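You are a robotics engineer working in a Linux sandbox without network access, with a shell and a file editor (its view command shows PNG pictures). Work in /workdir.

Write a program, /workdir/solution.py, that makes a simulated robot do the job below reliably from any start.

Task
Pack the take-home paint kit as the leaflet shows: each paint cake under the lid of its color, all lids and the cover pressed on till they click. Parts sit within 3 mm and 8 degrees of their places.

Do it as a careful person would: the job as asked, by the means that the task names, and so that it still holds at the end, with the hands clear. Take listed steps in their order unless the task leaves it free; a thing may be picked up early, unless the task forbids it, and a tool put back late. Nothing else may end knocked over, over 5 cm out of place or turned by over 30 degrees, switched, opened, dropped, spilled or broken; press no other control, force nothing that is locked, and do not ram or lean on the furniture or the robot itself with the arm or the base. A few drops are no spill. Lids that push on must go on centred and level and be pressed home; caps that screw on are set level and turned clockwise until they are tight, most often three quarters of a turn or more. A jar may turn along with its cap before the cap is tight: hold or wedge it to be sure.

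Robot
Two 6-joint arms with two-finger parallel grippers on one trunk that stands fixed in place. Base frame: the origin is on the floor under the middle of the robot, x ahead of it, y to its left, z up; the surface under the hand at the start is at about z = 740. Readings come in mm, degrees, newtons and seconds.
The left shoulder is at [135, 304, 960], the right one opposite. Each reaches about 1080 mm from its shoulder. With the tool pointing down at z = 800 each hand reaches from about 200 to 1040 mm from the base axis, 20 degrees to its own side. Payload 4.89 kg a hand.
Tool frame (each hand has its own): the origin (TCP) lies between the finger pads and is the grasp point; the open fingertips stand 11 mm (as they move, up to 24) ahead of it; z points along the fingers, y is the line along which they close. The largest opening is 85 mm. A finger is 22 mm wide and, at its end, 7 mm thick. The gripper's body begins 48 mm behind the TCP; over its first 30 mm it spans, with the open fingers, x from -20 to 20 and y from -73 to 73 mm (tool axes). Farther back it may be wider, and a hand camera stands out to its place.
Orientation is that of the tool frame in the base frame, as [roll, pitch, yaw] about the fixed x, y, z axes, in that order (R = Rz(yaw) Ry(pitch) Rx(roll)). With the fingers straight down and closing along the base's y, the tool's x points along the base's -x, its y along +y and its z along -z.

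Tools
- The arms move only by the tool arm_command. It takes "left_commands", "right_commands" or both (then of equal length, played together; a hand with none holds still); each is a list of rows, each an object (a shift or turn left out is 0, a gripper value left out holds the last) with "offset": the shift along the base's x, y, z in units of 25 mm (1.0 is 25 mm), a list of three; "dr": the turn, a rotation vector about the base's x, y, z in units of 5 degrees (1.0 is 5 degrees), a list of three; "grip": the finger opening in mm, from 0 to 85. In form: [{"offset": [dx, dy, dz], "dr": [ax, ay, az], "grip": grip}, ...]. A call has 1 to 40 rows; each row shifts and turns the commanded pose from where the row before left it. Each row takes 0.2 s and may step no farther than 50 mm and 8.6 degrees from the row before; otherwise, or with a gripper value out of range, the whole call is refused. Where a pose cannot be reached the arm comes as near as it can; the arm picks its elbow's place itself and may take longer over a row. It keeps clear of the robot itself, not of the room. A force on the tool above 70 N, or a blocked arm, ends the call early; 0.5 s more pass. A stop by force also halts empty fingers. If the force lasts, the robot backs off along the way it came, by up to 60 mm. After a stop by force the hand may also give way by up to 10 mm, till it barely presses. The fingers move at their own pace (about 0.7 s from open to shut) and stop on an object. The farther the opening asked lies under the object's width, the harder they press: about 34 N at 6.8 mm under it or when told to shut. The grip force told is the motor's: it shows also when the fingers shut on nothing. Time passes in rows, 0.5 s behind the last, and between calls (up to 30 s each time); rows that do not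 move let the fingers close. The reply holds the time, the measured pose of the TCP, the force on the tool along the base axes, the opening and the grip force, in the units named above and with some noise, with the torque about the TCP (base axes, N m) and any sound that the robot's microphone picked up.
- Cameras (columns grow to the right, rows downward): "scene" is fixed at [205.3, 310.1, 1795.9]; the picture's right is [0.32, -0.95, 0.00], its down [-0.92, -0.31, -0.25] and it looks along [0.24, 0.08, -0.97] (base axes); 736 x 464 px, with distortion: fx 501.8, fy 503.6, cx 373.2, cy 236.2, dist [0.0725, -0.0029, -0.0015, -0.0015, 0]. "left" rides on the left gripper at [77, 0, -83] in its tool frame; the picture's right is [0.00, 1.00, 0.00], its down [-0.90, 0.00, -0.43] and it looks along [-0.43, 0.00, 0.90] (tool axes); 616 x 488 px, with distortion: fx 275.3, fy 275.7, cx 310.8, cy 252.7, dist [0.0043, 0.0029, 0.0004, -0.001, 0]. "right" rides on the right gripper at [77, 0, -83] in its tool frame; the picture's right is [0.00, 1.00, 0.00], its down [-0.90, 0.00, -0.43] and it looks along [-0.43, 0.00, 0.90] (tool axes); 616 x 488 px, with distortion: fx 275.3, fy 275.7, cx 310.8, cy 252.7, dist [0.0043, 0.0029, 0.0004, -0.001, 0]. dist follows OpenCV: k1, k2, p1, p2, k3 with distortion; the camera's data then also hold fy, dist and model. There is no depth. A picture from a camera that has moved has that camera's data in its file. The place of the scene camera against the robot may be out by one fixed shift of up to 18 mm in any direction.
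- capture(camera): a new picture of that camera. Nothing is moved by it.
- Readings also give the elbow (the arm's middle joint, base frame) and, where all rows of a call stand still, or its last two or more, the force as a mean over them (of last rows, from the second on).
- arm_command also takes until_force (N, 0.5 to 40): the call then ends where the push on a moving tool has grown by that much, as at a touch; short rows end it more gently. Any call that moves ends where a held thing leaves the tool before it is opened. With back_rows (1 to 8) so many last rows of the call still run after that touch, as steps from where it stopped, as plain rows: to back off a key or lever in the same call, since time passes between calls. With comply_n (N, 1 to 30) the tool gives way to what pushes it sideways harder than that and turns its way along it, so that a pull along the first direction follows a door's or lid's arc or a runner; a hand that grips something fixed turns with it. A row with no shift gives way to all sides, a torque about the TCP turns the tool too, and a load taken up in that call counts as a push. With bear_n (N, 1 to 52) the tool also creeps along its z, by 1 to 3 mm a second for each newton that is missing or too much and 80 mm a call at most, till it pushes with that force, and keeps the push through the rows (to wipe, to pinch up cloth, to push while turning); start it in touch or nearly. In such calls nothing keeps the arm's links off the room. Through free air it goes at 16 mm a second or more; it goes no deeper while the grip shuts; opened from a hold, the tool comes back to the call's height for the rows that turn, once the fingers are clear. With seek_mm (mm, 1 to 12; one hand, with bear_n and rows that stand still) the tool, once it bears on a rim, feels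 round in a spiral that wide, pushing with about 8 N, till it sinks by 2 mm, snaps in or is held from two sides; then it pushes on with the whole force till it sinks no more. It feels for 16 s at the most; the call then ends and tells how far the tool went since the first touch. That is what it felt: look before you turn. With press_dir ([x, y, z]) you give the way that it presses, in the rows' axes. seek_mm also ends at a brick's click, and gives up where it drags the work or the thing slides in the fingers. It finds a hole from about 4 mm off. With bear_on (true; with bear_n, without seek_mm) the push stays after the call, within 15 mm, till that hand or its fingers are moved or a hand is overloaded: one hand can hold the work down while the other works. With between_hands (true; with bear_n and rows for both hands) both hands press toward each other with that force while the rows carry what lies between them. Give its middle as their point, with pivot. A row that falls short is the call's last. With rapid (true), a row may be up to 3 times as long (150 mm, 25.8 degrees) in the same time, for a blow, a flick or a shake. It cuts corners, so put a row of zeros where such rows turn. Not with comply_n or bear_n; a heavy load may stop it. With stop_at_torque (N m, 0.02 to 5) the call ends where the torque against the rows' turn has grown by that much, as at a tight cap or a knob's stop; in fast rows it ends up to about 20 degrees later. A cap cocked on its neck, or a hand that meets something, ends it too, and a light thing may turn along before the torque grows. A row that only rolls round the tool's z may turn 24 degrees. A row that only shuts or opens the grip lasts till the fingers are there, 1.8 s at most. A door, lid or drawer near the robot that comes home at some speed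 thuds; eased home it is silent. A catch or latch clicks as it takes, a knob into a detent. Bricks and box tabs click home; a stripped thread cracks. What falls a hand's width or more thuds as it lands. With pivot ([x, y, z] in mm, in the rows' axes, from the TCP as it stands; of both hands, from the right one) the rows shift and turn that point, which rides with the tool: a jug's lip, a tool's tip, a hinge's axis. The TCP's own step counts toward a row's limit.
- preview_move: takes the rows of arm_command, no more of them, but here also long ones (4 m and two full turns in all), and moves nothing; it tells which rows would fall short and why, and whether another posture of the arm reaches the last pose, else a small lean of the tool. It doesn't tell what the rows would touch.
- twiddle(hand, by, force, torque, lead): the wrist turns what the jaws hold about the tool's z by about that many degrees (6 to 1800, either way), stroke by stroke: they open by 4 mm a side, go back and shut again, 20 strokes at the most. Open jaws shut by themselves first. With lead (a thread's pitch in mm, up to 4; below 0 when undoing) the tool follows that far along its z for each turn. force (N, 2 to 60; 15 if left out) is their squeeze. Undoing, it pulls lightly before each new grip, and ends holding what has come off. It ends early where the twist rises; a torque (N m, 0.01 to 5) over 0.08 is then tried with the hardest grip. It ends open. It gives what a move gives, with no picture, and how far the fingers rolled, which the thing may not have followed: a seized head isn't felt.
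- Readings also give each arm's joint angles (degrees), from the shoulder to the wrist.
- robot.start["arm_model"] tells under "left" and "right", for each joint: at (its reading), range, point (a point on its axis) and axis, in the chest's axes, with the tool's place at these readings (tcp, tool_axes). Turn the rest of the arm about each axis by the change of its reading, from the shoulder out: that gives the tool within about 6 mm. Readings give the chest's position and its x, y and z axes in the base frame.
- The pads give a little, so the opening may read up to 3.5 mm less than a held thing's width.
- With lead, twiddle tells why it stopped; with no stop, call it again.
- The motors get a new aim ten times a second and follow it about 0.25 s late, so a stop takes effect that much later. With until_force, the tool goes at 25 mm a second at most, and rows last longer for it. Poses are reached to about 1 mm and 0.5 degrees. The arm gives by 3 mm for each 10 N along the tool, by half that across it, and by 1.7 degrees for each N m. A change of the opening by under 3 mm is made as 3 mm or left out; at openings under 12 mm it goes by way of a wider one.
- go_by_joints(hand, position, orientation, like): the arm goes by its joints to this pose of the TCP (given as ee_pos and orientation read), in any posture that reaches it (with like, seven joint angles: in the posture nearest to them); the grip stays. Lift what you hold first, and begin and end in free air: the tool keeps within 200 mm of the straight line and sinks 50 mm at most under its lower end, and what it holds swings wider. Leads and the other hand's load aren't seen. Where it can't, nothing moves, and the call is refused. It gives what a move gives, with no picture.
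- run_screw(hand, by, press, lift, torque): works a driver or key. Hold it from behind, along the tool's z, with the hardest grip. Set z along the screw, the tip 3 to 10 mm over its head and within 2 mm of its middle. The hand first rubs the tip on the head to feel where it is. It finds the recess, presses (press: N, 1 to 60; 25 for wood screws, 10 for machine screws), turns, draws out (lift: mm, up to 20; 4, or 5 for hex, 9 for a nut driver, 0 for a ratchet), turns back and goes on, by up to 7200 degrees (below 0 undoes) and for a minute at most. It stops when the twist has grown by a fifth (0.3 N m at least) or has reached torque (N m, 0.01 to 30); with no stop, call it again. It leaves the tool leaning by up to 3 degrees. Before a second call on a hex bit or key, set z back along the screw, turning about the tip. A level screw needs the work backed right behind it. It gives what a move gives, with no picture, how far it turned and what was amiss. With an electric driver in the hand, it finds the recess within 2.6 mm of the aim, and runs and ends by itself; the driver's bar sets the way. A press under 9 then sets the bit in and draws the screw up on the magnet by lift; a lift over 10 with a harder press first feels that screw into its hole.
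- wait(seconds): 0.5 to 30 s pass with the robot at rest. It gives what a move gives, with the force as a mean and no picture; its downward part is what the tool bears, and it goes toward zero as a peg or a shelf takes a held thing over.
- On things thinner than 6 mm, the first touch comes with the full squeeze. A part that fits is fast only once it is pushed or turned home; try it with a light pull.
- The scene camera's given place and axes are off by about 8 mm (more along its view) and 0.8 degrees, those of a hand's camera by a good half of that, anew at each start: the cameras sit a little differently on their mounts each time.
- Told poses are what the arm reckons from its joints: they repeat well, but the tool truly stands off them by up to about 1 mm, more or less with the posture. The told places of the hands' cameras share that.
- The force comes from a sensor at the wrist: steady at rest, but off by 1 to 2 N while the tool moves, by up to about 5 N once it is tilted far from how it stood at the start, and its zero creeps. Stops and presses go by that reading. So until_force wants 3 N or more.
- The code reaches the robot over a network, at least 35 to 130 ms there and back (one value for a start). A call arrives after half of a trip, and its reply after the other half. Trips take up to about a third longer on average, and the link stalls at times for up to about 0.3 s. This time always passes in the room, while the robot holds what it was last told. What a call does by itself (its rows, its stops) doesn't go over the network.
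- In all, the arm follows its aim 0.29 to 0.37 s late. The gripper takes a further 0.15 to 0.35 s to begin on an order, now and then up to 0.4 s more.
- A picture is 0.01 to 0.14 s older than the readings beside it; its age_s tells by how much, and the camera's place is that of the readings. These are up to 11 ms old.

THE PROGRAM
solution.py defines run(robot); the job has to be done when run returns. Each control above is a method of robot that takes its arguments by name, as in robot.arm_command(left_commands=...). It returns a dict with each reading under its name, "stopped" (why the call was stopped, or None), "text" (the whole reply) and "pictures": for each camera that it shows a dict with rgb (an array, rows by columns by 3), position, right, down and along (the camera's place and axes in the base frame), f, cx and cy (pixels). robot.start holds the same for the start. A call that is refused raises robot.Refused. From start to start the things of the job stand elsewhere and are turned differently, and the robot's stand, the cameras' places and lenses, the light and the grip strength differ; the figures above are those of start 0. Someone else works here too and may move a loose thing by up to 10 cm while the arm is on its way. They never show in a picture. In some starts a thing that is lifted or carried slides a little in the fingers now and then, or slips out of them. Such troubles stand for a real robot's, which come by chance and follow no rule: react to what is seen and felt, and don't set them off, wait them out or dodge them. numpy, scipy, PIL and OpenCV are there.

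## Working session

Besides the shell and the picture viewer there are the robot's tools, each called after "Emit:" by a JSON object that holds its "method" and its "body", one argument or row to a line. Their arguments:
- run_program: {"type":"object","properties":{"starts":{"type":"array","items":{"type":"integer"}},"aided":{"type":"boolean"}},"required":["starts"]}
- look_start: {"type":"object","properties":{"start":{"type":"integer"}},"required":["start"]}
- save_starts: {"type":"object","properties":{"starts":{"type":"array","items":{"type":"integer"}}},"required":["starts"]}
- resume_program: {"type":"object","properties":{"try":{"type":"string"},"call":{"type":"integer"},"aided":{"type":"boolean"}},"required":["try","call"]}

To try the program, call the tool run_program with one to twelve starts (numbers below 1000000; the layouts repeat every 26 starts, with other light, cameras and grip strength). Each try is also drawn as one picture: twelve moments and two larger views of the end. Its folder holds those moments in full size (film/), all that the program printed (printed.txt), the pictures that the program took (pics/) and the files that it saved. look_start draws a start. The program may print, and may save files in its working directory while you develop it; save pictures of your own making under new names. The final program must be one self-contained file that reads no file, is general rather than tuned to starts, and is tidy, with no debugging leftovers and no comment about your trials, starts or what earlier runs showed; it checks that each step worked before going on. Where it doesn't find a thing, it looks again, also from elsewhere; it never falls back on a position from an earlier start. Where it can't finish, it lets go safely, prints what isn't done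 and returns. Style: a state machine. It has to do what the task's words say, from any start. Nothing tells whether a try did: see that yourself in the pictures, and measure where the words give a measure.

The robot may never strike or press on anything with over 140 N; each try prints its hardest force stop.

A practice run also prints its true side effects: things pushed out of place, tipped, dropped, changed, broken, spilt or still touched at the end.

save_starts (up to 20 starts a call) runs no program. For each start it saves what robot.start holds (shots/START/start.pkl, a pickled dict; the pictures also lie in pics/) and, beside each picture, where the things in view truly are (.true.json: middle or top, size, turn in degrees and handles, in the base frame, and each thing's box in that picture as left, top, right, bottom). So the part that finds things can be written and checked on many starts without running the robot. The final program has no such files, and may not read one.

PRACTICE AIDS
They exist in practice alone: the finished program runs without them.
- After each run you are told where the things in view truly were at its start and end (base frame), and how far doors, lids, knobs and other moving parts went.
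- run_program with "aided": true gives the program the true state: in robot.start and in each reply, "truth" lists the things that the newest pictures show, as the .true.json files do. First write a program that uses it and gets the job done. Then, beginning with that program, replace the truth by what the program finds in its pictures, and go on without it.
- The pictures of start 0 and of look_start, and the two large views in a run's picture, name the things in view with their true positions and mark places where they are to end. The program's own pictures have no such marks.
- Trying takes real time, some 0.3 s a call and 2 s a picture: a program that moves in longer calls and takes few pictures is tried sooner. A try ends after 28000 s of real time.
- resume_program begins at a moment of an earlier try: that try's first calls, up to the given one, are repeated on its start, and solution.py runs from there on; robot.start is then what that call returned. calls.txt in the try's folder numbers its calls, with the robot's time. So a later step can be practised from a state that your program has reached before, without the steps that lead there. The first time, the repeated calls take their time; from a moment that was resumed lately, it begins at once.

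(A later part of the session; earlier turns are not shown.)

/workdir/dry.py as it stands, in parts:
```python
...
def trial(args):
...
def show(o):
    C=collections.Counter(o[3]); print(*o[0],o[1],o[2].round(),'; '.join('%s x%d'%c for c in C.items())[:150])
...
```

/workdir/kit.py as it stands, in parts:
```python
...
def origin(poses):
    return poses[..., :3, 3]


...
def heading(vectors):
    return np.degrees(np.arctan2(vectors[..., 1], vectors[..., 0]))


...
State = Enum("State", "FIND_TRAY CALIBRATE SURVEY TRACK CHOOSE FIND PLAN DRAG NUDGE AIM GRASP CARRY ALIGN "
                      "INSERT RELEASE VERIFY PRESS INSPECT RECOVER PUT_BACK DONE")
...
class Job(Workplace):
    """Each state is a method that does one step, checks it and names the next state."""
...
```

```bash
cd /workdir && cat src/f_plan.py src/g_job.py
```

```text
# ------------------------------------------------------------ planning a move

HOVER = 45.0  # how far from a grasp the straight approach begins
CLEARANCE = 1.2  # the least room under the fingertips
FAR = 1035.0  # beyond this distance from its base an arm cannot turn its hand freely


@dataclass
class Move:
    """How an arm takes a part from one pose to another."""
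    cost: float
    arm: Arm
    part: Part
    width: float
    grasp: np.ndarray  # the tool in the part's frame
    source: np.ndarray
    opening: float
    target: np.ndarray
    release: float
    final: bool = False  # whether the target is the part's place in the tray


@lru_cache(None)
def grasps(part, hold):
    """Tool poses, in the part's frame, that hold it well, and how much speaks against each."""
    face = np.unique(box(hold.xs, (0, 0), hold.zs, 1.0), axis=0)
    hand = np.concatenate([pad_points(hold.width + 3), pad_points(hold.width + 18), hand_points(hold.width)])
    asides = (0, -4, 4, -8, 8) + (-15, 15, -24, 24) * int(part.long)
    aside, depth = np.array(list(product(asides, (3, 4, 5, 6, 7, 8, 9, 10.5, 12, 14, 16, 19, 22, 26)))).T
    found, costs = [], []
    for lean in turned(Y, np.arange(-180, 180, 7.5)) @ DOWN:
        x, _, z = (face @ lean[:3, :3]).T
        tips = np.outer(x.mean() + aside, X) + np.outer(z.min() + depth, Z)
        inside = np.minimum(11 - abs(x - tips[:, :1]), tips[:, 2:] - z)
        share = (inside > 1.2) / (inside > 1.2).sum(1, keepdims=True).clip(1)
        middle = share @ face
        extent = np.sqrt(12 * abs(share @ (face**2).sum(1) - (middle**2).sum(1)))
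        tools = turned(Z, hold.spin) @ lean @ pose(tips - tip_depth(hold.width) * Z)
        good = (extent > 3.5) & (inside.max(1) > 2.9)
        points = place(tools, hand)
        for piece in part.pieces:
            beyond = np.maximum(piece.points.min(0) - points, points - piece.points.max(0))
            good &= beyond.max(-1).min(-1) > CLEARANCE
        found.append(tools[good])
        costs.append(12 / extent[good] + 5 / inside.max(1)[good] + 0.04 * length(middle[good]))
    return np.concatenate(found), np.concatenate(costs)


def proper_grips(part, firm=False):
    return [(hold.width, *grasps(part, hold)) for hold in part.holds if hold.firm or not firm]


def rough_grips(part):
    """Grips from straight above on whatever stands out of a wedged part."""
    if part.long:
        return []
    points, found = place(part.at, part.skin), {}
    top = np.append(origin(part.at)[:2], points[:, 2].max())
    for yaw, aside, depth in product(range(0, 360, 15), range(-16, 17, 4), (4.5, 7, 9.5, 12, 14.5, 17, 20, 24)):
        tips = pose(top - depth * Z, yaw * Z) @ DOWN @ pose(aside * X)
        local = place(np.linalg.inv(tips), points)
        inside = np.minimum(11 - abs(local[:, 0]), -local[:, 2])
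        pinched, core = local[inside > 0], local[inside > 3, 1]
        if len(core) > 40:
            low, high = pinched[:, 1].min(), pinched[:, 1].max()
            taper = max(core.min() - low, high - core.max())
            skew = angle(pinched[pinched[:, 1] > high - 1].mean(0) - pinched[pinched[:, 1] < low + 1].mean(0), Y)
            if taper < 2.5 and skew < 30:
                width = 2 * round((high - low) / 2)
                tool = np.linalg.inv(part.at) @ tips @ pose((low + high) / 2 * Y - tip_depth(width) * Z)
                found.setdefault(width, []).append((tool, 2 * taper + skew / 5))
    return [(width, *map(np.array, zip(*options))) for width, options in found.items()]


def withdrawn(tools, distance):
    """Tool poses moved as nearly upward as they can be while the pads stay in their planes."""
    closing = tools[..., :3, 1]
    return shifted(tools, distance * unit(Z - closing * closing[..., 2:]))


def stations(arm, tools, width, gaps, terrain):
    """How much speaks against each tool pose (inf if unusable), and how wide the fingers open there."""
    shape, tools = tools.shape[:-2], tools.reshape(-1, 4, 4)
    tilt, incline = angle(tools[:, :3, 2], -Z), abs(angle(tools[:, :3, 1], Z) - 90)
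    tips = box((-11, 11), (-width / 2 - 7, width / 2 + 7), (tip_depth(width),) * 2)[::2]
    live = np.flatnonzero((tilt < 68) & (incline < 55))
    live = live[terrain.headroom(place(tools[live], tips), 1) > CLEARANCE]
    costs, openings = np.full(len(tools), np.inf), np.zeros(len(tools))
    for some in np.array_split(live, 1 + len(live) // 3000) if len(live) else ():
        some = some[arm.reaches(tools[some]) & arm.reaches(withdrawn(tools[some], HOVER + 15))]
        some = some[arm.clears(tools[some], terrain, width + gaps[0])]
        _, _, elbow, _, side, roll = arm.joints(tools[some]).T
        posture = ((tilt[some] / 35) ** 2 + (incline[some] / 14) ** 2 + arm.mistrust(tools[some])
                   + (40 - elbow).clip(0) / 12 + (20 - elbow).clip(0) / 4
                   + (abs(side - 90) / 60) ** 2 + (roll / 170) ** 2 + (abs(roll) - 150).clip(0) / 8)
        for spare in gaps:
            opening = min(width + spare, WIDE)
            pads = np.concatenate([pad_points(width), pad_points(opening)])
            points = place(tools[some], pads)
            tight, fair, roomy = (terrain.headroom(points, margin) for margin in (1, 3, 6))
            free = (tight > CLEARANCE) & (terrain.headroom(place(withdrawn(tools[some], 20), pads), 2) > CLEARANCE)
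            cost = posture + 2 * (fair < CLEARANCE) + 0.7 * (roomy < CLEARANCE) + 0.6 * (tight < 2.4) + gaps[0] / spare
            better = free & (cost < costs[some])
            costs[some[better]], openings[some[better]] = cost[better], opening
    return costs.reshape(shape), openings.reshape(shape)


def best_move(arm, part, grips, targets, terrain):
    """The cheapest way for an arm to take a part to one of the targets, or None.

    Each of the grips is (width, tool poses in the part's frame, what speaks against each).
    """
    at = part.at
    if not part.fold and abs(at[2, 2]) < 0.999:
        at = at @ turned(Z, heading(at[2, :3]))  # so that its y lies level
    sources, moves = at @ part.spins(), []
    for width, tools, costs in grips if len(targets) else ():
        picks, openings = stations(arm, sources[:, None] @ tools, width, (17, 9), terrain)
        good = np.flatnonzero(np.isfinite(picks.min(0)))
        puts, releases = stations(arm, targets[:, None] @ tools[good], width, (9, 4), terrain)
        total = costs[good] + picks.min(0)[good] + puts.min(0)
        if np.isfinite(total).any():
            k = total.argmin()
            i, j = picks[:, good[k]].argmin(), puts[:, k].argmin()
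            moves.append(Move(total[k], arm, part, width, tools[good[k]], sources[i], openings[i, good[k]],
                              targets[j], releases[j, k]))
    return cheapest(moves)


def fingertips_on(arm, point, terrain):
    """The best tool pose that puts the shut fingertips on a point."""
    leans = np.arange(-52.5, 53, 7.5)
    tips = turned(Y, leans) @ DOWN @ pose(np.outer(np.sign(leans), 11 * X) - tip_depth(0) * Z)
    tools = (pose(point, np.outer(np.arange(0, 360, 15), Z))[:, None] @ tips).reshape(-1, 4, 4)
    costs = stations(arm, tools, 0, (2,), terrain)[0] + length(gap(arm.tool, tools)[:, 3:]) / 60
    if np.isinf(costs).all():
        raise Setback("the fingers cannot get at it")
    return tools[costs.argmin()]


def best_drag(arm, part, terrain):
    """How to pinch a far part's handle and draw it nearer: (tool pose, where the part goes), or None.

    The fingers may come down askew to the handle; they turn it as they close.
    """
    out = (origin(part.at) - arm.base) * (1, 1, 0)
    pulls = np.concatenate([far * compass(heading(-out) + np.arange(-60, 61, 15)) for far in (25, 45, 65)])
    hold, shares, drags = part.holds[0], np.linspace(0, 1, 4), []
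    pinches, demerits = grasps(part, hold)
    off_middle = abs(origin(pinches @ pose((tip_depth(hold.width) - 5) * Z))[:, 0])
    for twist in range(-60, 61, 10) if length(out) > FAR else ():
        turns = part.at @ turned(Z, shares * twist)
        ways = shifted(turns[:, None, None], np.multiply.outer(shares, pulls))
        free = terrain.headroom(place(ways, part.shell), 6).min((0, 1)) > -3
        gains = free * (length(out) - length(out + pulls))
        tools = (turns[-1] @ part.spins())[:, None] @ pinches
        costs = demerits + off_middle * abs(twist) / 120 + stations(arm, tools, hold.width, (WIDE,), terrain)[0]
        if gains.max() > 10 and np.isfinite(costs).any():
            drags.append((costs.min() + abs(twist) / 10 - gains.max() / 10,
                          tools.reshape(-1, 4, 4)[costs.argmin()], shifted(turns[-1], pulls[gains.argmax()])))
    return min(drags, key=lambda drag: drag[0])[1:] if drags else None


def ways_out(arm, part, terrain):
    """Level directions for nudging a part, best first: toward room, up what it leans on, across a rolling axis."""
    rolls = not part.fold and abs(part.at[2, 2]) < 0.5
    ways = compass(heading(part.at[:3, 2]) + np.arange(90, 450, 180 if rolls else 45))
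    moved = shifted(part.at, 20 * ways)
    crowding = terrain.height(place(moved, part.shell), 8).mean(1)
    return ways[np.argsort(crowding - ways @ part.peak() + length(origin(moved) - arm.base) / 40)]


def cheapest(moves):
    return min(filter(None, moves), key=lambda move: move.cost, default=None)


def resting_places(part, up, tray, terrain, arms):
    """Poses of a part on the roomiest free spots of the board that all these arms reach."""
    cells = np.array(list(product(np.arange(*BOARD_X, 22), np.arange(*BOARD_Y, 22), [BOARD])))
    turns = (turned(Z, np.arange(0, 360, 15))[:, None] @ swung(up, Z) @ turned(Z, [0, 180])).reshape(-1, 4, 4)
    spots = place(tray, cells)
    room = sum(terrain.height(spots, margin) < spots[:, 2] + 1 for margin in (30, 45, 60, 80, 105))
    far = np.max([length((spots - arm.base)[:, :2]) for arm in arms], 0)
    merit = room - abs(far - 680) / 150 - (far - 880).clip(0) / 15
    found = []
    while len(found) < 3 and merit.max() > -12:
        best = merit.argmax()
        poses = shifted(turns, cells[best] + part.depth(turns[0]) * Z)
        feet = np.maximum(place(poses, part.shell), (-np.inf, -np.inf, BOARD))
        on_board = ((feet[..., :2] > (BOARD_X[0] + 6, BOARD_Y[0] + 6))
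                    & (feet[..., :2] < (BOARD_X[1] - 6, BOARD_Y[1] - 6))).all((1, 2))
        good = on_board & (terrain.headroom(place(tray, feet), 15) > -1)
        if good.any():
            found.append(tray @ poses[good])
        merit[length(cells - cells[best]) < (70 if good.any() else 1)] = -np.inf
    return np.concatenate(found + [np.zeros((0, 4, 4))])

# ------------------------------------------------------------- the workplace

class Workplace:
    """The arms, and what is known of the things on the table."""

    def __init__(self, robot):
        readings = dict(robot.start)
        self.robot = robot
        self.arms = [Arm(robot, side, readings) for side in ("left", "right")]
        self.arm = self.home = self.arms[0]  # the working arm, and the one nearest to the tray
        self.tray = None
        self.leaflet = []  # convex pieces that enclose it
        self.parts = kit()
        self.cover = self.parts[-1]

    def other(self, arm):
        return self.arms[arm is self.arms[0]]

    def goal(self, part):
        return self.tray @ part.goal

    def fits(self, part, at):
        """Whether a pose of a part counts as its place."""
        shift, turn = part.error(at, self.goal(part))
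        return shift < 3 and turn < 8

    def placed(self, *without):
        """The parts whose place is known."""
        return [part for part in self.parts if part.at is not None and part not in without]

    def packed(self):
        """Convex pieces of the parts that are in the tray."""
        return [hull for part in self.parts if part.done for hull in part.hulls(part.at)]

    def obstacles(self, arm, idle_hand, *without):
        """Convex pieces that an arm has to keep off."""
        def column(foot, radius, top):
            return rings((radius, 0), (radius, top), sides=12) + foot * (1, 1, 0)

        idle_arm = np.concatenate([column(self.other(arm).base, 250, 1500), column(origin(idle_hand), 115, 1500)])
        pieces = [TRUNK, column(arm.base, 85, 1050), idle_arm]
        if self.tray is not None:
            pieces += [place(self.tray, piece) for piece in FIXTURES + STANDS] + self.leaflet
        return pieces + [hull for part in self.placed(*without) for hull in part.hulls(part.at)]

    def ground(self, arm, *without):
        """The terrain for picking up and putting down."""
        table = TABLE_Z if self.tray is None else origin(self.tray)[2] + TABLE
        return Terrain(self.obstacles(arm, self.other(arm).park, *without), table)

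    def airway(self, arm, *without):
        """The terrain for travelling: it leaves room for things that are not yet seen or have been moved."""
        level = 1010 if self.tray is None else 825 if self.cover.at is None else origin(self.tray)[2] + 22
        return Terrain(self.obstacles(arm, self.other(arm).tool, *without), level)

    def adopt(self, tray):
        """Go over to another estimate of the tray's pose, and take the parts along."""
        for part in self.placed():
            part.at = tray @ np.linalg.inv(self.tray) @ part.at
        self.tray = tray

    def retrack(self, view, least, hiding=(), guesses=()):
        """Go along with the tray if a picture clearly shows that it has shifted by more than least."""
        around = self.tray @ pose(box((-18, 18), (-18, 18), (0, 0), 6)[::2])
        fits = [fit_tray(view, start, (3, 3, 0.01, 0.01, 0.01, 1), (4, 3, 2, 2), hiding)
                for start in [self.tray, *around, *guesses]]
        tray, marks = max(fits, key=lambda fit: len(fit[1][0]))
        clear = len(marks[0]) > min(100, 30 + 1.5 * len(fits[0][1][0]))
        if clear and length(gap(self.tray, tray) * (1, 1, 1, 2, 2, 2)) > least:
            for arm in self.arms:
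                arm.tray = None if arm.tray is None else tray @ np.linalg.inv(self.tray) @ arm.tray
            self.adopt(tray)

    def park(self, arm):
        if length(origin(arm.tool) - origin(arm.park)) > 50:
            arm.travel(arm.park, self.airway(arm))

    def take_over(self, arm):
        """Make this the working arm, with the other one out of its way."""
        self.park(self.other(arm))
        self.arm = arm
        if arm.tray is not None:
            self.adopt(arm.tray)

    def nearest_arm(self, point):
        """The working arm, unless the point is far out for it and nearer to the other one."""
        return min((arm for arm in self.arms if arm.lens.calibrated),
                   key=lambda arm: max(900, length(point - arm.base)) + (arm is not self.arm))

    def outward(self, point):
        return heading(point - self.arm.base)

    def views(self, stops):
        """Pictures from the working arm, for each (point, distance, facing, slant) that it can get to."""
        terrain, views = self.airway(self.arm), []
        self.arm.grip = WIDE
        for point, distance, facing, slant in stops:
            tool = self.arm.vantage(point, distance, facing, terrain, slant)
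            if tool is not None:
                self.arm.travel(tool, terrain)
                views.append(self.arm.look())
        return views

    def overviews(self):
        """Ever more pictures of the table, from ever more places."""
        yield [View(picture, Lens()) for picture in self.robot.start["pictures"].values()]
        for arm in self.arms:
            self.park(arm)
        yield [View(self.robot.capture(camera="scene")["pictures"]["scene"], Lens())]
        for arm, (x, y) in product(self.arms, [(520, 500), (750, 100), (750, 500), (500, 100)]):
            self.take_over(arm)
            point = place(arm.mirror, np.array([[x, y, TABLE_Z]]))[0]
            yield self.views([(point, 420, self.outward(point), 0)])

    def tray_views(self):
        centre = origin(self.tray)
        facing = self.outward(centre)
        stops = [(-80, 250, 0, 0), (0, 190, -80, 0), (0, 220, -150, 0), (0, 160, 0, 0), (0, 220, 0, 25),
                 (0, 190, 80, 0), (0, 220, 150, 0), (80, 250, 0, 0)]
        return self.views([(centre + aside * compass(facing + 90), distance, facing + swing, slant)
                           for aside, distance, swing, slant in stops])

    def table_views(self, x, distance):
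        """Pictures along the board and back, on a line at x in the tray frame."""
        points = place(self.tray, np.array([[x, y, BOARD] for y in (-330, -110, 110, 330)]))
        along = heading(self.tray[:3, 1])
        return self.views([(point, distance, along, 0) for point in points]
                          + [(point, distance, along + 180, 0) for point in points[::-1]])

    def close_views(self, part):
        """Pictures of a part from three sides, two of which face along its axis."""
        axis = part.at[:3, 2] if abs(part.at[2, 2]) < 0.97 else part.at[:3, 1]
        centre = origin(part.at)
        across = min(heading(axis) + np.array([-90, 90]), key=lambda way: angle(compass(way), centre - self.arm.base))
        return self.views([(centre, 165, across + swing, 25) for swing in (-90, 0, 90)])

    def search(self, views):
        if not views:
            raise Setback("the camera cannot get near it")
        return Survey(views, self.tray, self.leaflet, self.packed())

    def sight(self, view, part, at):
        """A picture with a mask of the things that hide a part or look like it."""
        eye = origin(view.camera)
        others = [other for other in self.placed(part, self.cover) if other.colour == part.colour
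                  or length(origin(other.at) - eye) < length(origin(at) - eye) - 5]
        stands = [place(self.tray, stand) for stand in STANDS]
        return view, view.hidden(stands + [hull for other in others for hull in other.hulls(other.at)])

    def buried(self, part):
        """Whether another loose part lies on this one."""
        higher = [hull for other in self.placed(part) if not other.done and other.at[2, 3] > part.at[2, 3] + 3
                  for hull in other.hulls(other.at)]
        return Terrain(higher, 0).height(place(part.at, 0.7 * part.shell)).max() > 0

    def direct_move(self, part, arm):
        """A move straight to the part's place in the tray, or None."""
        beneath = [other for other in self.parts if other.done and part.click and other.colour == part.colour]
        targets = shifted(self.goal(part), part.drop * Z) @ part.spins()
        move = best_move(arm, part, proper_grips(part, firm=True), targets, self.ground(arm, part, *beneath))
        return move and replace(move, final=True)

    def side_move(self, part, arm, rough=False):
        """A move to a free spot of the board, the right way up if that can be done, or None."""
        terrain = self.ground(arm, part)
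        grips = rough_grips(part) if rough else proper_grips(part)
        for rank, up in enumerate(part.stances[:3] + [part.at[2, :3]]):
            targets = resting_places(part, up, self.tray, terrain, {arm, self.home})
            move = best_move(arm, part, grips, targets, terrain)
            if move:
                return replace(move, cost=move.cost + 12 * rank)
        return None

    def next_move(self, part):
        """The best move for a part or else for a neighbour that is in the way, or None."""
        arms, moves = (self.arm, self.other(self.arm)), []
        options = [(self.direct_move, 0), (self.side_move, 12)] * (not self.buried(part))
        for (plan, detour), arm in product(options, arms):
            extra = detour + (arm is not self.arm) * (2 if arm.lens.calibrated else 30)
            if not moves or cheapest(moves).cost > extra + 5:
                move = plan(part, arm)
                moves += [replace(move, cost=move.cost + extra)] if move else []
        if moves:
            return cheapest(moves)
        apart = {other: length(place(other.at, other.shell)[:, None] - place(part.at, part.shell)).min()
                 for other in self.placed(part) if not other.done}
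        near = [other for other in sorted(apart, key=apart.get) if apart[other] < 60]
        for (other, rough), arm in product([*product(near, [False]), *product([part] + near, [True])], arms):
            move = not self.buried(other) and self.side_move(other, arm, rough)
            if move:
                return move
        return None
```

```bash
cd /workdir && cat src/h_states.py; cat build.py
```

```text
# ---------------------------------------------------------- the state machine

State = Enum("State", "FIND_TRAY CALIBRATE SURVEY TRACK CHOOSE FIND PLAN DRAG NUDGE AIM GRASP CARRY ALIGN "
                      "INSERT RELEASE VERIFY PRESS INSPECT RECOVER PUT_BACK DONE")

MOST_STEPS = 1000
MOST_SETBACKS = 10  # for each part
SEEN = 0.4  # the least share of a part's outline that has to agree with a picture
SURE = 0.62


class Job(Workplace):
    """Each state is a method that does one step, checks it and names the next state."""

    def __init__(self, robot):
        super().__init__(robot)
        self.part = self.parts[0]
        self.move = None
        self.held = None  # the pose of the held part in the tool frame
        self.insertions = 0
        self.jolted = False  # whether the board may have shifted
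        self.inspected = False

    def run(self):
        state, trouble, steps = State.FIND_TRAY, "it takes too many steps", 0
        while state is not State.DONE and steps < MOST_STEPS:
            steps += 1
            try:
                state = getattr(self, state.name.lower())()
            except (Setback, self.robot.Refused, np.linalg.LinAlgError) as setback:
                trouble = setback
                self.part.setbacks += 1
                state = State.RECOVER if self.part.setbacks <= MOST_SETBACKS else State.DONE
        self.finish(trouble)

    def find_tray(self):
        for views in filter(None, self.overviews()):
            matches = [spot_tray(view, np.array([650, 150]), 720, 4, np.arange(0, 360, 6)) for view in views]
            score, rough = max(matches, key=lambda match: match[0])
            if score < 0.7:
                continue
            self.home = min(self.arms, key=lambda arm: length(origin(rough) - arm.base))
            self.take_over(self.home)
            for view in self.views([(origin(rough), 380, self.outward(origin(rough)), 0)]):
                yaws = heading(rough[:3, 0]) + np.add.outer((0, 180), np.arange(-8, 9, 2)).ravel()
                score, tray = spot_tray(view, origin(rough), 220, 2, yaws)
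                if score > 0.6:
                    tray, marks = fit_tray(view, tray, np.array([9, 9, 9, 1, 1, 3]), (4, 3, 2))
                    if len(marks[0]) > 0.55 * len(EDGE_POINTS):
                        self.tray = pose(np.append(origin(tray)[:2], TABLE_Z - TABLE), heading(tray[:3, 0]) * Z)
                        self.leaflet = leaflet_stand(self.tray @ pose((145, 0, TABLE)), 320)
                        return State.CALIBRATE
        raise Setback("the tray is not to be seen")

    def calibrate(self):
        arm, views = self.arm, self.tray_views()
        arm.tray, mount = fit_mount(views, self.tray, self.packed())
        arm.lens = Lens(mount, white_balance(views, arm.tray, mount), calibrated=True)
        self.adopt(arm.tray)
        other = self.other(arm)
        if not other.lens.calibrated and length((origin(self.tray) - other.base)[:2]) < 1000:
            self.take_over(other)
            return State.CALIBRATE
        return State.FIND if self.placed() else State.SURVEY

    def survey(self):
        self.take_over(self.home)
        loose, views = [part for part in self.parts if not part.done], []
        for x, distance in [(-30, 310), (-150, 260), (90, 260), (-30, 430)]:
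            views += self.table_views(x, distance)
            self.leaflet = leaflet_stand(spot_leaflet(views, self.tray), LEAFLET_HALF)
            survey = self.search(views)
            for part in loose:
                part.at, part.sure = None if part.stand is None else self.tray @ part.stand, False
            for colour in COLOURS:
                group = [part for part in loose if part.colour == colour and part.at is None]
                for part, (at, agreement) in zip(group, group and survey.locate(group, self.placed())):
                    if agreement > SEEN:
                        part.at, part.sure = at, agreement > SURE and at[2, 2] > 0.999
            if len(self.placed()) == len(self.parts):
                break
        if self.part.at is None:
            self.part.setbacks += MOST_SETBACKS // 3
            raise Setback("it is not to be seen")
        return State.CHOOSE

    def track(self):
        """See whether the board has shifted, and the tray with it."""
        self.take_over(self.nearest_arm(origin(self.tray)))
        centre, self.jolted = origin(self.tray), False
        for view in self.views([(centre, 250, self.outward(centre), 0)]):
            _, rough = spot_tray(view, centre, 250, 1.5, heading(self.tray[:3, 0]) + np.arange(-12, 13, 1.5))
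            guesses = [] if rough is None else [shifted(rough, (centre[2] - rough[2, 3]) * Z)]
            self.retrack(view, 1.5, guesses=guesses)
        return State.FIND

    def choose(self):
        left = [part for part in self.parts if not part.done]
        if not left:
            return State.DONE
        self.part = left[0]
        if self.part.setbacks > MOST_SETBACKS:
            raise Setback("it cannot be brought to its place")
        return State.INSPECT if len(left) == 1 and not self.inspected else State.FIND

    def find(self):
        """Look closely at a part unless it is known to stand upright on level ground."""
        part = self.part
        if self.jolted:
            return State.TRACK
        if part.at is None:
            return State.SURVEY
        if part.sure:
            return State.PLAN
        self.take_over(self.nearest_arm(origin(part.at)))
        for _ in range(3):
            views = self.close_views(part)
            survey = self.search(views)
            at, agreement = max(survey.refine(part, part.at), *survey.locate([part], self.placed(part)),
                                key=lambda fit: fit[1])
            if agreement < SEEN:
                break
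            near = length(origin(at) - origin(part.at)) < 20
            facing_its_ends = at[2, 2] > 0.97 or angle(at[:3, 2], part.at[:3, 2]) % 155 < 25
            part.at = at
            if near and facing_its_ends:
                part.at, part.sure = right_way_round(part, survey.sights, at), True
                return State.PLAN
        part.at = part.stand = None
        raise Setback("it is no longer where it was")

    def plan(self):
        if self.fits(self.part, self.part.at) and (self.part.snapped or not self.part.click):
            return State.VERIFY
        if self.part is self.cover:
            self.take_over(self.nearest_arm(origin(self.cover.at)))
            if best_drag(self.arm, self.cover, self.ground(self.arm, self.cover)):
                return State.DRAG
        move = self.next_move(self.part)
        if move is None:
            return State.NUDGE
        if move.arm is not self.arm:
            self.take_over(move.arm)
            return State.PLAN if self.arm.lens.calibrated else State.CALIBRATE
        self.part, self.move = move.part, move
        return State.AIM if self.part.sure else State.FIND

    def hover(self, tool, terrain, load=None, asides=(0,)):
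        """Travel to the lowest free pose over a tool pose, if possible with a step aside for a better view."""
        self.arm.aimed = tool
        for rise, aside in product(HOVER + np.array([0, 15, 35, 60]), asides):
            above = withdrawn(tool, rise)
            poses = np.array([above, shifted(above, -aside * unit(tool[:3, 0] * (1, 1, 0)))])
            if (self.arm.reaches(poses, 2) & self.arm.roams(poses, terrain, load)).all():
                return self.arm.travel(poses[1], terrain, load)
        raise Setback("there is no room above it")

    def touch(self, aside=0):
        """Put the shut fingertips lightly on top of the current part."""
        part, arm = self.part, self.arm
        height = part.peak()[2]
        tool = fingertips_on(arm, origin(part.at) + aside + height * Z, self.ground(arm, part))
        arm.grip = 0.0
        self.hover(tool, self.airway(arm))
        arm.go(shifted(tool, 8 * Z))
        if not arm.go(shifted(tool, -(height + 8) * Z), 2, until_force=4)["stopped"]:
            raise Setback("the fingers did not meet it")

    def drag(self):
        """Draw the cover nearer by its handle."""
        part, arm = self.part, self.arm
        tool, target = best_drag(arm, part, self.ground(arm, part))
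        arm.grip = WIDE
        self.hover(tool, self.airway(arm))
        self.close_on(tool, part.holds[0].width)
        if arm.squeezes:
            arm.go(shifted(arm.tool, origin(target) - origin(part.at) + 1.5 * Z), 5, until_force=12)
            part.at = target
        arm.set_grip(arm.opening + 20)
        arm.go(withdrawn(arm.tool, HOVER), 15)
        part.sure = False
        return self.detour()

    def nudge(self):
        """With the fingertips on top of it, roll or push a part that cannot be taken toward free room."""
        part = self.part
        self.take_over(self.nearest_arm(origin(part.at)))
        arm, self.jolted = self.arm, True
        ways = ways_out(arm, part, self.ground(arm, part))
        way = ways[part.nudges // 2 % len(ways)]
        part.nudges += 1
        self.touch(-3 * way)
        arm.go(shifted(arm.tool, 30 * way), 1.5, bear_n=6, press_dir=[0, 0, -1])
        arm.go(shifted(arm.tool, HOVER * Z), 15)
        part.at, part.sure = shifted(part.at, 15 * way), False
        return self.detour()

    def detour(self):
        """Count a move that did not bring the part to its place."""
        self.part.setbacks += 1
        return State.CHOOSE

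    def aim(self):
        """Look at the part once more from right above it."""
        part, move = self.part, self.move
        self.arm.grip = move.opening
        self.hover(move.source @ move.grasp, self.airway(self.arm))
        view, hidden = sight = self.sight(self.arm.look(), part, move.source)
        if sample(hidden, view.project(place(move.source, part.pieces[0].points)), 1).mean() > 0.5:
            return State.GRASP  # from here it cannot be told from what is behind it
        doubt = (2, 2, 0.05, 0.05, 0.05, 3) if levelled(part, part.at, 0.5) is not None else (1, 1, 0.5, 1, 1, 1)
        at, agreement = fit_part(part, [sight], move.source, doubt, (6, 3, 2, 2))
        if agreement < SEEN or length(origin(at) - origin(move.source)) > 4:
            raise Setback("it is not where it was")
        if at[2, 2] > 0.7 and right_way_round(part, [sight], at) is not at:
            part.at = part.reversed(at)
            return State.PLAN
        part.at = move.source = at
        return State.GRASP

    def close_on(self, tool, width):
        """Go gently down to a tool pose and squeeze a thing there; returns where the tool stood."""
        arm, near = self.arm, withdrawn(tool, 28)
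        stopped = arm.follow(np.concatenate([line(arm.tool, near, 5), line(near, tool, 5)]), until_force=5)["stopped"]
        if length(origin(tool) - origin(arm.tool)) > 3.5:
            raise Setback("the fingers met something")
        if stopped:
            arm.go(withdrawn(arm.tool, 1))
        tool = arm.tool
        arm.set_grip(width - SQUEEZE)
        return tool

    def grasp(self):
        part, move, arm = self.part, self.move, self.arm
        held = np.linalg.inv(self.close_on(move.source @ move.grasp, move.width)) @ move.source
        held[1, 3] = np.linalg.inv(move.grasp)[1, 3]  # the fingers centre it
        if not arm.squeezes or abs(arm.opening - move.width + 0.5) > (2.2 if move.final else 4):
            raise Setback("the fingers did not close on it")
        self.held, self.insertions, part.stand = held, 0, None
        self.inspected &= part is self.cover
        if arm.go(withdrawn(arm.tool, HOVER), 20)["stopped"]:
            raise Setback("it did not come up with the fingers")
        return State.CARRY

    def carry(self):
        self.check_hold()
        tool = self.move.target @ np.linalg.inv(self.held)
        sag = 10 * (self.part is self.cover)  # its rim sweeps over all the parts, and it may slide down
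        load = place(self.held, self.part.shell) - sag * tool[2, :3]
        self.hover(tool, self.airway(self.arm, self.part), load, (35, 0))
        self.check_hold()
        return State.ALIGN

    def holding(self):
        return self.held is not None and self.arm.squeezes

    def check_hold(self):
        if not self.holding():
            raise Setback("it slipped out of the fingers")

    def align(self):
        """Measure in one picture both how the part sits in the hand and where its place is."""
        part, move, view = self.part, self.move, self.arm.look()
        axes = np.kron(np.eye(2), view.tool[:3, :3])
        firm, slid, twisted = (0.5, 0.7, 0.4, 1, 1, 1), (4, 0.7, 4, 1, 1, 1), (5, 1.5, 5, 5, 12, 5)
        doubts = [axes @ np.diag(np.square(doubt)) @ axes.T for doubt in (firm, slid, twisted)]
        expected = view.tool @ self.held
        at, agreement = fit_expected(part, [self.sight(view, part, expected)], expected, doubts)
        if agreement > SEEN:
            self.held = np.linalg.inv(view.tool) @ at
        elif move.final and agreement < SEEN / 2:
            raise Setback("it has shifted in the fingers")
        if move.final:
            hiding = part.hulls(at)[:1 if part is self.cover else None]
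            self.retrack(view, 3, hiding)
            hiding += [hull for other in self.placed(part, self.cover) for hull in other.hulls(other.at)]
            tray, _ = fit_tray(view, self.tray, np.array([1.5, 1.5, 0.25, 0.1, 0.1, 0.4]), (4, 2, 2), hiding)
            seats = shifted(tray @ part.goal, part.drop * Z) @ part.spins()
            move.target = seats[length(gap(move.target, seats)[:, 3:]).argmin()]
        return State.INSERT

    def insert(self):
        """Lower the part until it touches, and check by the depth that it went in."""
        part, move, arm = self.part, self.move, self.arm
        seat = move.target @ np.linalg.inv(self.held)
        rim = (part.entry - part.drop) * move.final

        def height():
            return arm.tool[2, 3] - seat[2, 3]

        self.insertions += 1
        part.snapped = arm.clicked = False
        low = HOVER - height() + part.depth(arm.tool @ self.held) - part.depth(move.target)
        if low > 3:  # it has slid down in the fingers
            arm.go(shifted(arm.tool, low * Z))
        arm.go(shifted(seat, height() * Z))
        if not arm.go(shifted(seat, (rim + 4) * Z), 5, until_force=6)["stopped"]:
            if move.final and part.drop:
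                for aside in np.outer((0, 1, -1, 2, -2), move.target[:3, 2]):
                    if aside.any():
                        arm.go(shifted(seat, aside + (rim + 4) * Z))
                    if not arm.go(shifted(seat, aside), 2, until_force=3.5)["stopped"] or height() < 1.5:
                        break
            else:
                arm.go(shifted(seat, -4 * Z), 2, until_force=5)
                if move.final and height() > rim / 2:
                    arm.send(np.zeros((3, 6)), bear_n=10, seek_mm=3, press_dir=[0, 0, -1])
        self.check_hold()
        if height() < (rim / 2 if move.final else 15):
            return State.RELEASE
        arm.go(shifted(arm.tool, HOVER * Z), 20)
        if self.insertions > 3:
            raise Setback("it does not go in")
        return State.CARRY

    def release(self):
        part, move, arm = self.part, self.move, self.arm
        arm.set_grip(move.release)
        part.at, part.sure, self.held = shifted(move.target, -part.drop * move.final * Z), False, None
        arm.go(withdrawn(arm.tool, HOVER), 15)
        return State.VERIFY if move.final else self.detour()

    def in_place(self, part, views):
        """Whether pictures show a part in its place; if not, note where it seems to be."""
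        sights = [self.sight(view, part, part.at) for view in views]
        doubts = (0.7, 0.7, 0.6, 1.5, 1.5, 1.5), (4, 4, 4, 1.5, 1.5, 1.5), (4, 4, 4, 12, 12, 12)
        at, agreement = fit_expected(part, sights, part.at, doubts, self.tray)
        at = right_way_round(part, sights, at)
        if agreement > 0.3 and self.fits(part, at):
            return True
        part.at, part.sure = at, False
        return False

    def snapped(self):
        """Whether the current part has been heard to click home."""
        self.part.snapped |= self.arm.clicked
        self.arm.clicked = False
        return self.part.snapped

    def verify(self):
        part = self.part
        if not self.snapped() and not self.in_place(part, [self.arm.look()]):
            part.at = self.goal(part)
            if not self.in_place(part, self.close_views(part)):
                raise Setback("it does not sit right")
        if part.click and not self.snapped():
            return State.PRESS
        part.done = True
        return State.CHOOSE

    def press(self):
        """Press a lid or the cover home with the shut fingertips."""
        part, arm = self.part, self.arm
        self.touch()
        for more in (0, 8, 16):
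            if not self.snapped():
                arm.send(np.zeros((3, 6)), bear_n=part.click + more, press_dir=[0, 0, -1])
        arm.go(shifted(arm.tool, HOVER * Z))
        if not self.snapped():
            raise Setback("it did not click")
        part.done = True
        return State.CHOOSE

    def inspect(self):
        """Before the cover goes on, see that all else is still in its place."""
        self.take_over(self.home)
        self.track()
        centre = origin(self.tray)
        views = self.views([(centre, 200, self.outward(centre) + swing, 0) for swing in (-70, 0, 70)])
        for part in self.parts[:-1]:
            lidded = any(other.click and other.done and other.colour == part.colour for other in self.parts[:-1])
            if (part.click or not lidded) and not self.in_place(part, views):
                part.done = False
                part.setbacks += 1
        self.inspected = True
        return State.CHOOSE

    def recover(self):
        """Get the hand clear after a setback, and go on from what it holds."""
        part, arm = self.part, self.arm
        arm.failures.append(arm.aimed)
        arm.send(np.zeros((3, 6)))
        if self.held is not None and not self.holding():
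            part.at, self.held = arm.tool @ self.held, None
            part.at[2, 3] = self.ground(arm, part).height(origin(part.at)) + part.depth(part.at)
        if self.held is None and arm.squeezes:
            arm.set_grip(arm.opening + 8)
        if arm.tool[2, 3] < TABLE_Z + 90:
            arm.go(withdrawn(arm.tool, HOVER), 15)
        part.sure, self.jolted = False, True
        if self.held is not None:
            return State.PUT_BACK
        if self.tray is None or not self.home.lens.calibrated:
            self.tray, self.jolted = None, False
            return State.FIND_TRAY
        return State.FIND

    def put_back(self):
        """Aim the held part at a free spot, or else at where it came from."""
        part, move, arm = self.part, self.move, self.arm
        terrain = self.ground(arm, part)
        move.target, move.final, self.insertions = move.source, False, 0
        for up in part.stances[:3] + [move.source[2, :3]]:
            targets = resting_places(part, up, self.tray, terrain, [arm])
            costs, releases = stations(arm, targets @ np.linalg.inv(self.held), move.width, (9, 4), terrain)
            if np.isfinite(costs).any():
                move.target, move.release = targets[costs.argmin()], releases[costs.argmin()]
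                break
        return State.CARRY

    def finish(self, trouble):
        """Let go of what is held, clear the hands and tell what is not done."""
        arm = self.arm
        with suppress(Setback, self.robot.Refused):
            if self.holding():
                arm.go(shifted(arm.tool, (TABLE_Z - arm.tool[2, 3]) * Z), 4, until_force=4)
            if arm.squeezes:
                arm.set_grip(arm.opening + 8)
            if arm.tool[2, 3] < TABLE_Z + 90:
                arm.go(withdrawn(arm.tool, HOVER), 15)
            self.park(arm)
        left = [part.name for part in self.parts if not part.done]
        if left:
            print(f"Stopped at the {self.part.name}: {trouble}. Not done: {', '.join(left)}.")
        else:
            print("The paint kit is packed.")


def run(robot):
    Job(robot).run()
import sys,glob
parts=sorted(glob.glob('/workdir/src/*.py'))
src=''.join(open(p).read() for p in parts).rstrip('\n')+'\n'
open('/workdir/kit.py','w').write(src)
tail=''.join('\n'+open('/workdir/tails/'+t+'.py').read() for t in sys.argv[1:])
open('/workdir/solution.py','w').write(src+tail)
```

```bash
cd /workdir && cp -r src src_bak4 && python build.py && cp solution_plain_031.py solution.py && nproc && time OMP_NUM_THREADS=1 OPENBLAS_NUM_THREADS=1 timeout 570 python dry.py 0 1
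```

```text
2
26 layouts
Counter({'ok': 467, 'FAIL': 1})
Counter({'side': 17, 'drag': 9, 'nudge': 2, 'nudge l: the fingers cannot get at it': 1})
9 cover 0 FAIL [1182.  249.  810.] nudge l: the fingers cannot get at it x11
real	2m33.080s
user	4m52.175s
sys	0m8.717s
```

```bash
cd /workdir && time OMP_NUM_THREADS=1 OPENBLAS_NUM_THREADS=1 timeout 570 python dry.py 1 4
```

```text
26 layouts
Counter({'ok': 1394, 'FAIL': 9, 'skip': 1})
Counter({'side': 94, 'drag': 26, 'nudge': 7, 'nudge l: the fingers cannot get at it': 4, 'choose l: it cannot be brought to its place': 3, 'find l: there is no free way for the arm': 1, 'track l: there is no free way for the arm': 1})
14 cover 1 FAIL [1166.  200.  808.] nudge l: the fingers cannot get at it x11
12 house 1 FAIL [419. 724. 754.] side x13; choose l: it cannot be brought to its place x1
2 green cake 1 FAIL [ 299. -170.  757.] find l: there is no free way for the arm x11
1 house 1 FAIL [421. 673. 755.] side x11; choose l: it cannot be brought to its place x1
3 cover 2 FAIL [1208.  319.  808.] nudge l: the fingers cannot get at it x11
9 cover 2 FAIL [1201.  229.  810.] nudge l: the fingers cannot get at it x11
14 cover 3 FAIL [1106.  170.  808.] nudge x2; track l: there is no free way for the arm x9
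9 cover 3 FAIL [1201.  276.  810.] nudge l: the fingers cannot get at it x11
0 house 3 FAIL [440. 664. 756.] side x11; choose l: it cannot be brought to its place x1
real	9m12.220s
user	17m43.061s
sys	0m24.126s
```

```bash
cd /workdir && cat > dd.py <<'E'
import sys
from dry import *
import dry
orig=Job.plan
def plan(j):
    s=orig(j)
    if s is State.AIM or s is State.FIND:
        m=j.move; print('  plan',s.name,m.arm.side,m.part.name,'final' if m.final else 'side','cost %.1f'%m.cost,'w',m.width,'src',origin(m.source).round(),m.source[2,:3].round(2),'tgt',origin(m.target).round(),m.target[2,:3].round(2),'hd',heading(m.target[:3,2]).round(), 'tray',origin(j.tray).round(),heading(j.tray[:3,0]).round())
    else: print('  plan',s.name)
    return s
Job.plan=plan
o=trial((int(sys.argv[1]),sys.argv[2],int(sys.argv[3]))); show(o)
E
export OMP_NUM_THREADS=1 OPENBLAS_NUM_THREADS=1; python dd.py 12 house 1; python dd.py 1 house 1; python dd.py 0 house 3; python dd.py 14 cover 3
```

```text
  plan AIM left cover side cost 3.1 w 14 src [524. 831. 808.] [0. 0. 1.] tgt [551. 832. 808.] [0. 0. 1.] hd 0.0 tray [505. 546. 769.] 0.0
  plan AIM left brush side cost 3.9 w 15 src [360. 637. 759.] [-1. -0. -0.] tgt [553. 150. 759.] [-1. -0.  0.] hd 0.0 tray [505. 546. 769.] 0.0
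  plan FIND left cover side cost 3.1 w 14 src [551. 832. 808.] [0. 0. 1.] tgt [551. 832. 808.] [0. 0. 1.] hd 0.0 tray [505. 546. 769.] 0.0
  plan AIM left cover final cost 3.2 w 14 src [551. 832. 808.] [0. 0. 1.] tgt [505. 546. 814.] [0. 0. 1.] hd 0.0 tray [505. 546. 769.] 0.0
  plan AIM left house side cost 41.7 w 38 src [419. 724. 754.] [0. 1. 0.] tgt [595. 832. 754.] [-0.  1. -0.] hd -135.0 tray [505. 546. 769.] 0.0
  plan AIM left house side cost 23.3 w 38 src [595. 832. 754.] [-0.  1. -0.] tgt [529. 810. 771.] [0. 0. 1.] hd 0.0 tray [505. 546. 769.] 0.0
  plan AIM left house side cost 14.9 w 6 src [529. 810. 771.] [0. 0. 1.] tgt [551. 898. 771.] [0. 0. 1.] hd 0.0 tray [505. 546. 769.] 0.0
  plan AIM left house side cost 14.9 w 6 src [551. 898. 771.] [0. 0. 1.] tgt [551. 898. 771.] [0. 0. 1.] hd 0.0 tray [505. 546. 769.] 0.0
  plan AIM left house side cost 14.9 w 6 src [551. 898. 771.] [0. 0. 1.] tgt [551. 898. 771.] [0. 0. 1.] hd 0.0 tray [505. 546. 769.] 0.0
  plan AIM left house side cost 14.9 w 6 src [551. 898. 771.] [0. 0. 1.] tgt [551. 898. 771.] [0. 0. 1.] hd 0.0 tray [505. 546. 769.] 0.0
  plan AIM left house side cost 14.9 w 6 src [551. 898. 771.] [0. 0. 1.] tgt [551. 898. 771.] [0. 0. 1.] hd 0.0 tray [505. 546. 769.] 0.0
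  plan AIM left house side cost 14.9 w 6 src [551. 898. 771.] [0. 0. 1.] tgt [551. 898. 771.] [0. 0. 1.] hd 0.0 tray [505. 546. 769.] 0.0
  plan AIM left house side cost 14.9 w 6 src [551. 898. 771.] [0. 0. 1.] tgt [551. 898. 771.] [0. 0. 1.] hd 0.0 tray [505. 546. 769.] 0.0
  plan AIM left house side cost 14.9 w 6 src [551. 898. 771.] [0. 0. 1.] tgt [551. 898. 771.] [0. 0. 1.] hd 0.0 tray [505. 546. 769.] 0.0
  plan AIM left house side cost 14.9 w 6 src [551. 898. 771.] [0. 0. 1.] tgt [551. 898. 771.] [0. 0. 1.] hd 0.0 tray [505. 546. 769.] 0.0
12 house 1 FAIL [419. 724. 754.] side x13; choose l: it cannot be brought to its place x1
  plan AIM left house side cost 41.1 w 38 src [421. 673. 755.] [ 0. -1.  0.] tgt [595. 121. 755.] [ 0. -1. -0.] hd -15.0 tray [505. 495. 770.] -0.0
  plan AIM left house side cost 40.4 w 38 src [595. 121. 755.] [ 0. -1. -0.] tgt [595. 121. 755.] [ 0. -1. -0.] hd -15.0 tray [505. 495. 770.] -0.0
  plan AIM left house side cost 40.4 w 38 src [595. 121. 755.] [ 0. -1. -0.] tgt [595. 121. 755.] [ 0. -1. -0.] hd -15.0 tray [505. 495. 770.] -0.0
  plan AIM left house side cost 40.4 w 38 src [595. 121. 755.] [ 0. -1. -0.] tgt [595. 121. 755.] [ 0. -1. -0.] hd -15.0 tray [505. 495. 770.] -0.0
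  plan AIM left house side cost 40.4 w 38 src [595. 121. 755.] [ 0. -1. -0.] tgt [595. 121. 755.] [ 0. -1. -0.] hd -15.0 tray [505. 495. 770.] -0.0
  plan AIM left house side cost 40.4 w 38 src [595. 121. 755.] [ 0. -1. -0.] tgt [595. 121. 755.] [ 0. -1. -0.] hd -15.0 tray [505. 495. 770.] -0.0
  plan AIM left house side cost 40.4 w 38 src [595. 121. 755.] [ 0. -1. -0.] tgt [595. 121. 755.] [ 0. -1. -0.] hd -15.0 tray [505. 495. 770.] -0.0
  plan AIM left house side cost 40.4 w 38 src [595. 121. 755.] [ 0. -1. -0.] tgt [595. 121. 755.] [ 0. -1. -0.] hd -15.0 tray [505. 495. 770.] -0.0
  plan AIM left house side cost 40.4 w 38 src [595. 121. 755.] [ 0. -1. -0.] tgt [595. 121. 755.] [ 0. -1. -0.] hd -15.0 tray [505. 495. 770.] -0.0
  plan AIM left house side cost 40.4 w 38 src [595. 121. 755.] [ 0. -1. -0.] tgt [595. 121. 755.] [ 0. -1. -0.] hd -15.0 tray [505. 495. 770.] -0.0
  plan AIM left house side cost 40.4 w 38 src [595. 121. 755.] [ 0. -1. -0.] tgt [595. 121. 755.] [ 0. -1. -0.] hd -15.0 tray [505. 495. 770.] -0.0
1 house 1 FAIL [421. 673. 755.] side x11; choose l: it cannot be brought to its place x1
  plan AIM left house side cost 40.4 w 38 src [440. 664. 756.] [ 0. -1.  0.] tgt [530. 165. 756.] [ 0. -1. -0.] hd -15.0 tray [505. 495. 771.] 0.0
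  plan AIM left house side cost 40.4 w 38 src [530. 165. 756.] [ 0. -1. -0.] tgt [530. 165. 756.] [ 0. -1. -0.] hd -15.0 tray [505. 495. 771.] 0.0
  plan AIM left house side cost 40.4 w 38 src [530. 165. 756.] [ 0. -1. -0.] tgt [530. 165. 756.] [ 0. -1. -0.] hd -15.0 tray [505. 495. 771.] 0.0
  plan AIM left house side cost 40.4 w 38 src [530. 165. 756.] [ 0. -1. -0.] tgt [530. 165. 756.] [ 0. -1. -0.] hd -15.0 tray [505. 495. 771.] 0.0
  plan AIM left house side cost 40.4 w 38 src [530. 165. 756.] [ 0. -1. -0.] tgt [530. 165. 756.] [ 0. -1. -0.] hd -15.0 tray [505. 495. 771.] 0.0
  plan AIM left house side cost 40.4 w 38 src [530. 165. 756.] [ 0. -1. -0.] tgt [530. 165. 756.] [ 0. -1. -0.] hd -15.0 tray [505. 495. 771.] 0.0
  plan AIM left house side cost 40.4 w 38 src [530. 165. 756.] [ 0. -1. -0.] tgt [530. 165. 756.] [ 0. -1. -0.] hd -15.0 tray [505. 495. 771.] 0.0
  plan AIM left house side cost 40.4 w 38 src [530. 165. 756.] [ 0. -1. -0.] tgt [530. 165. 756.] [ 0. -1. -0.] hd -15.0 tray [505. 495. 771.] 0.0
  plan AIM left house side cost 40.4 w 38 src [530. 165. 756.] [ 0. -1. -0.] tgt [530. 165. 756.] [ 0. -1. -0.] hd -15.0 tray [505. 495. 771.] 0.0
  plan AIM left house side cost 40.4 w 38 src [530. 165. 756.] [ 0. -1. -0.] tgt [530. 165. 756.] [ 0. -1. -0.] hd -15.0 tray [505. 495. 771.] 0.0
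  plan AIM left house side cost 40.4 w 38 src [530. 165. 756.] [ 0. -1. -0.] tgt [530. 165. 756.] [ 0. -1. -0.] hd -15.0 tray [505. 495. 771.] 0.0
0 house 3 FAIL [440. 664. 756.] side x11; choose l: it cannot be brought to its place x1
  plan NUDGE
  plan NUDGE
14 cover 3 FAIL [1106.  170.  808.] nudge x2; track l: there is no free way for the arm x9
```

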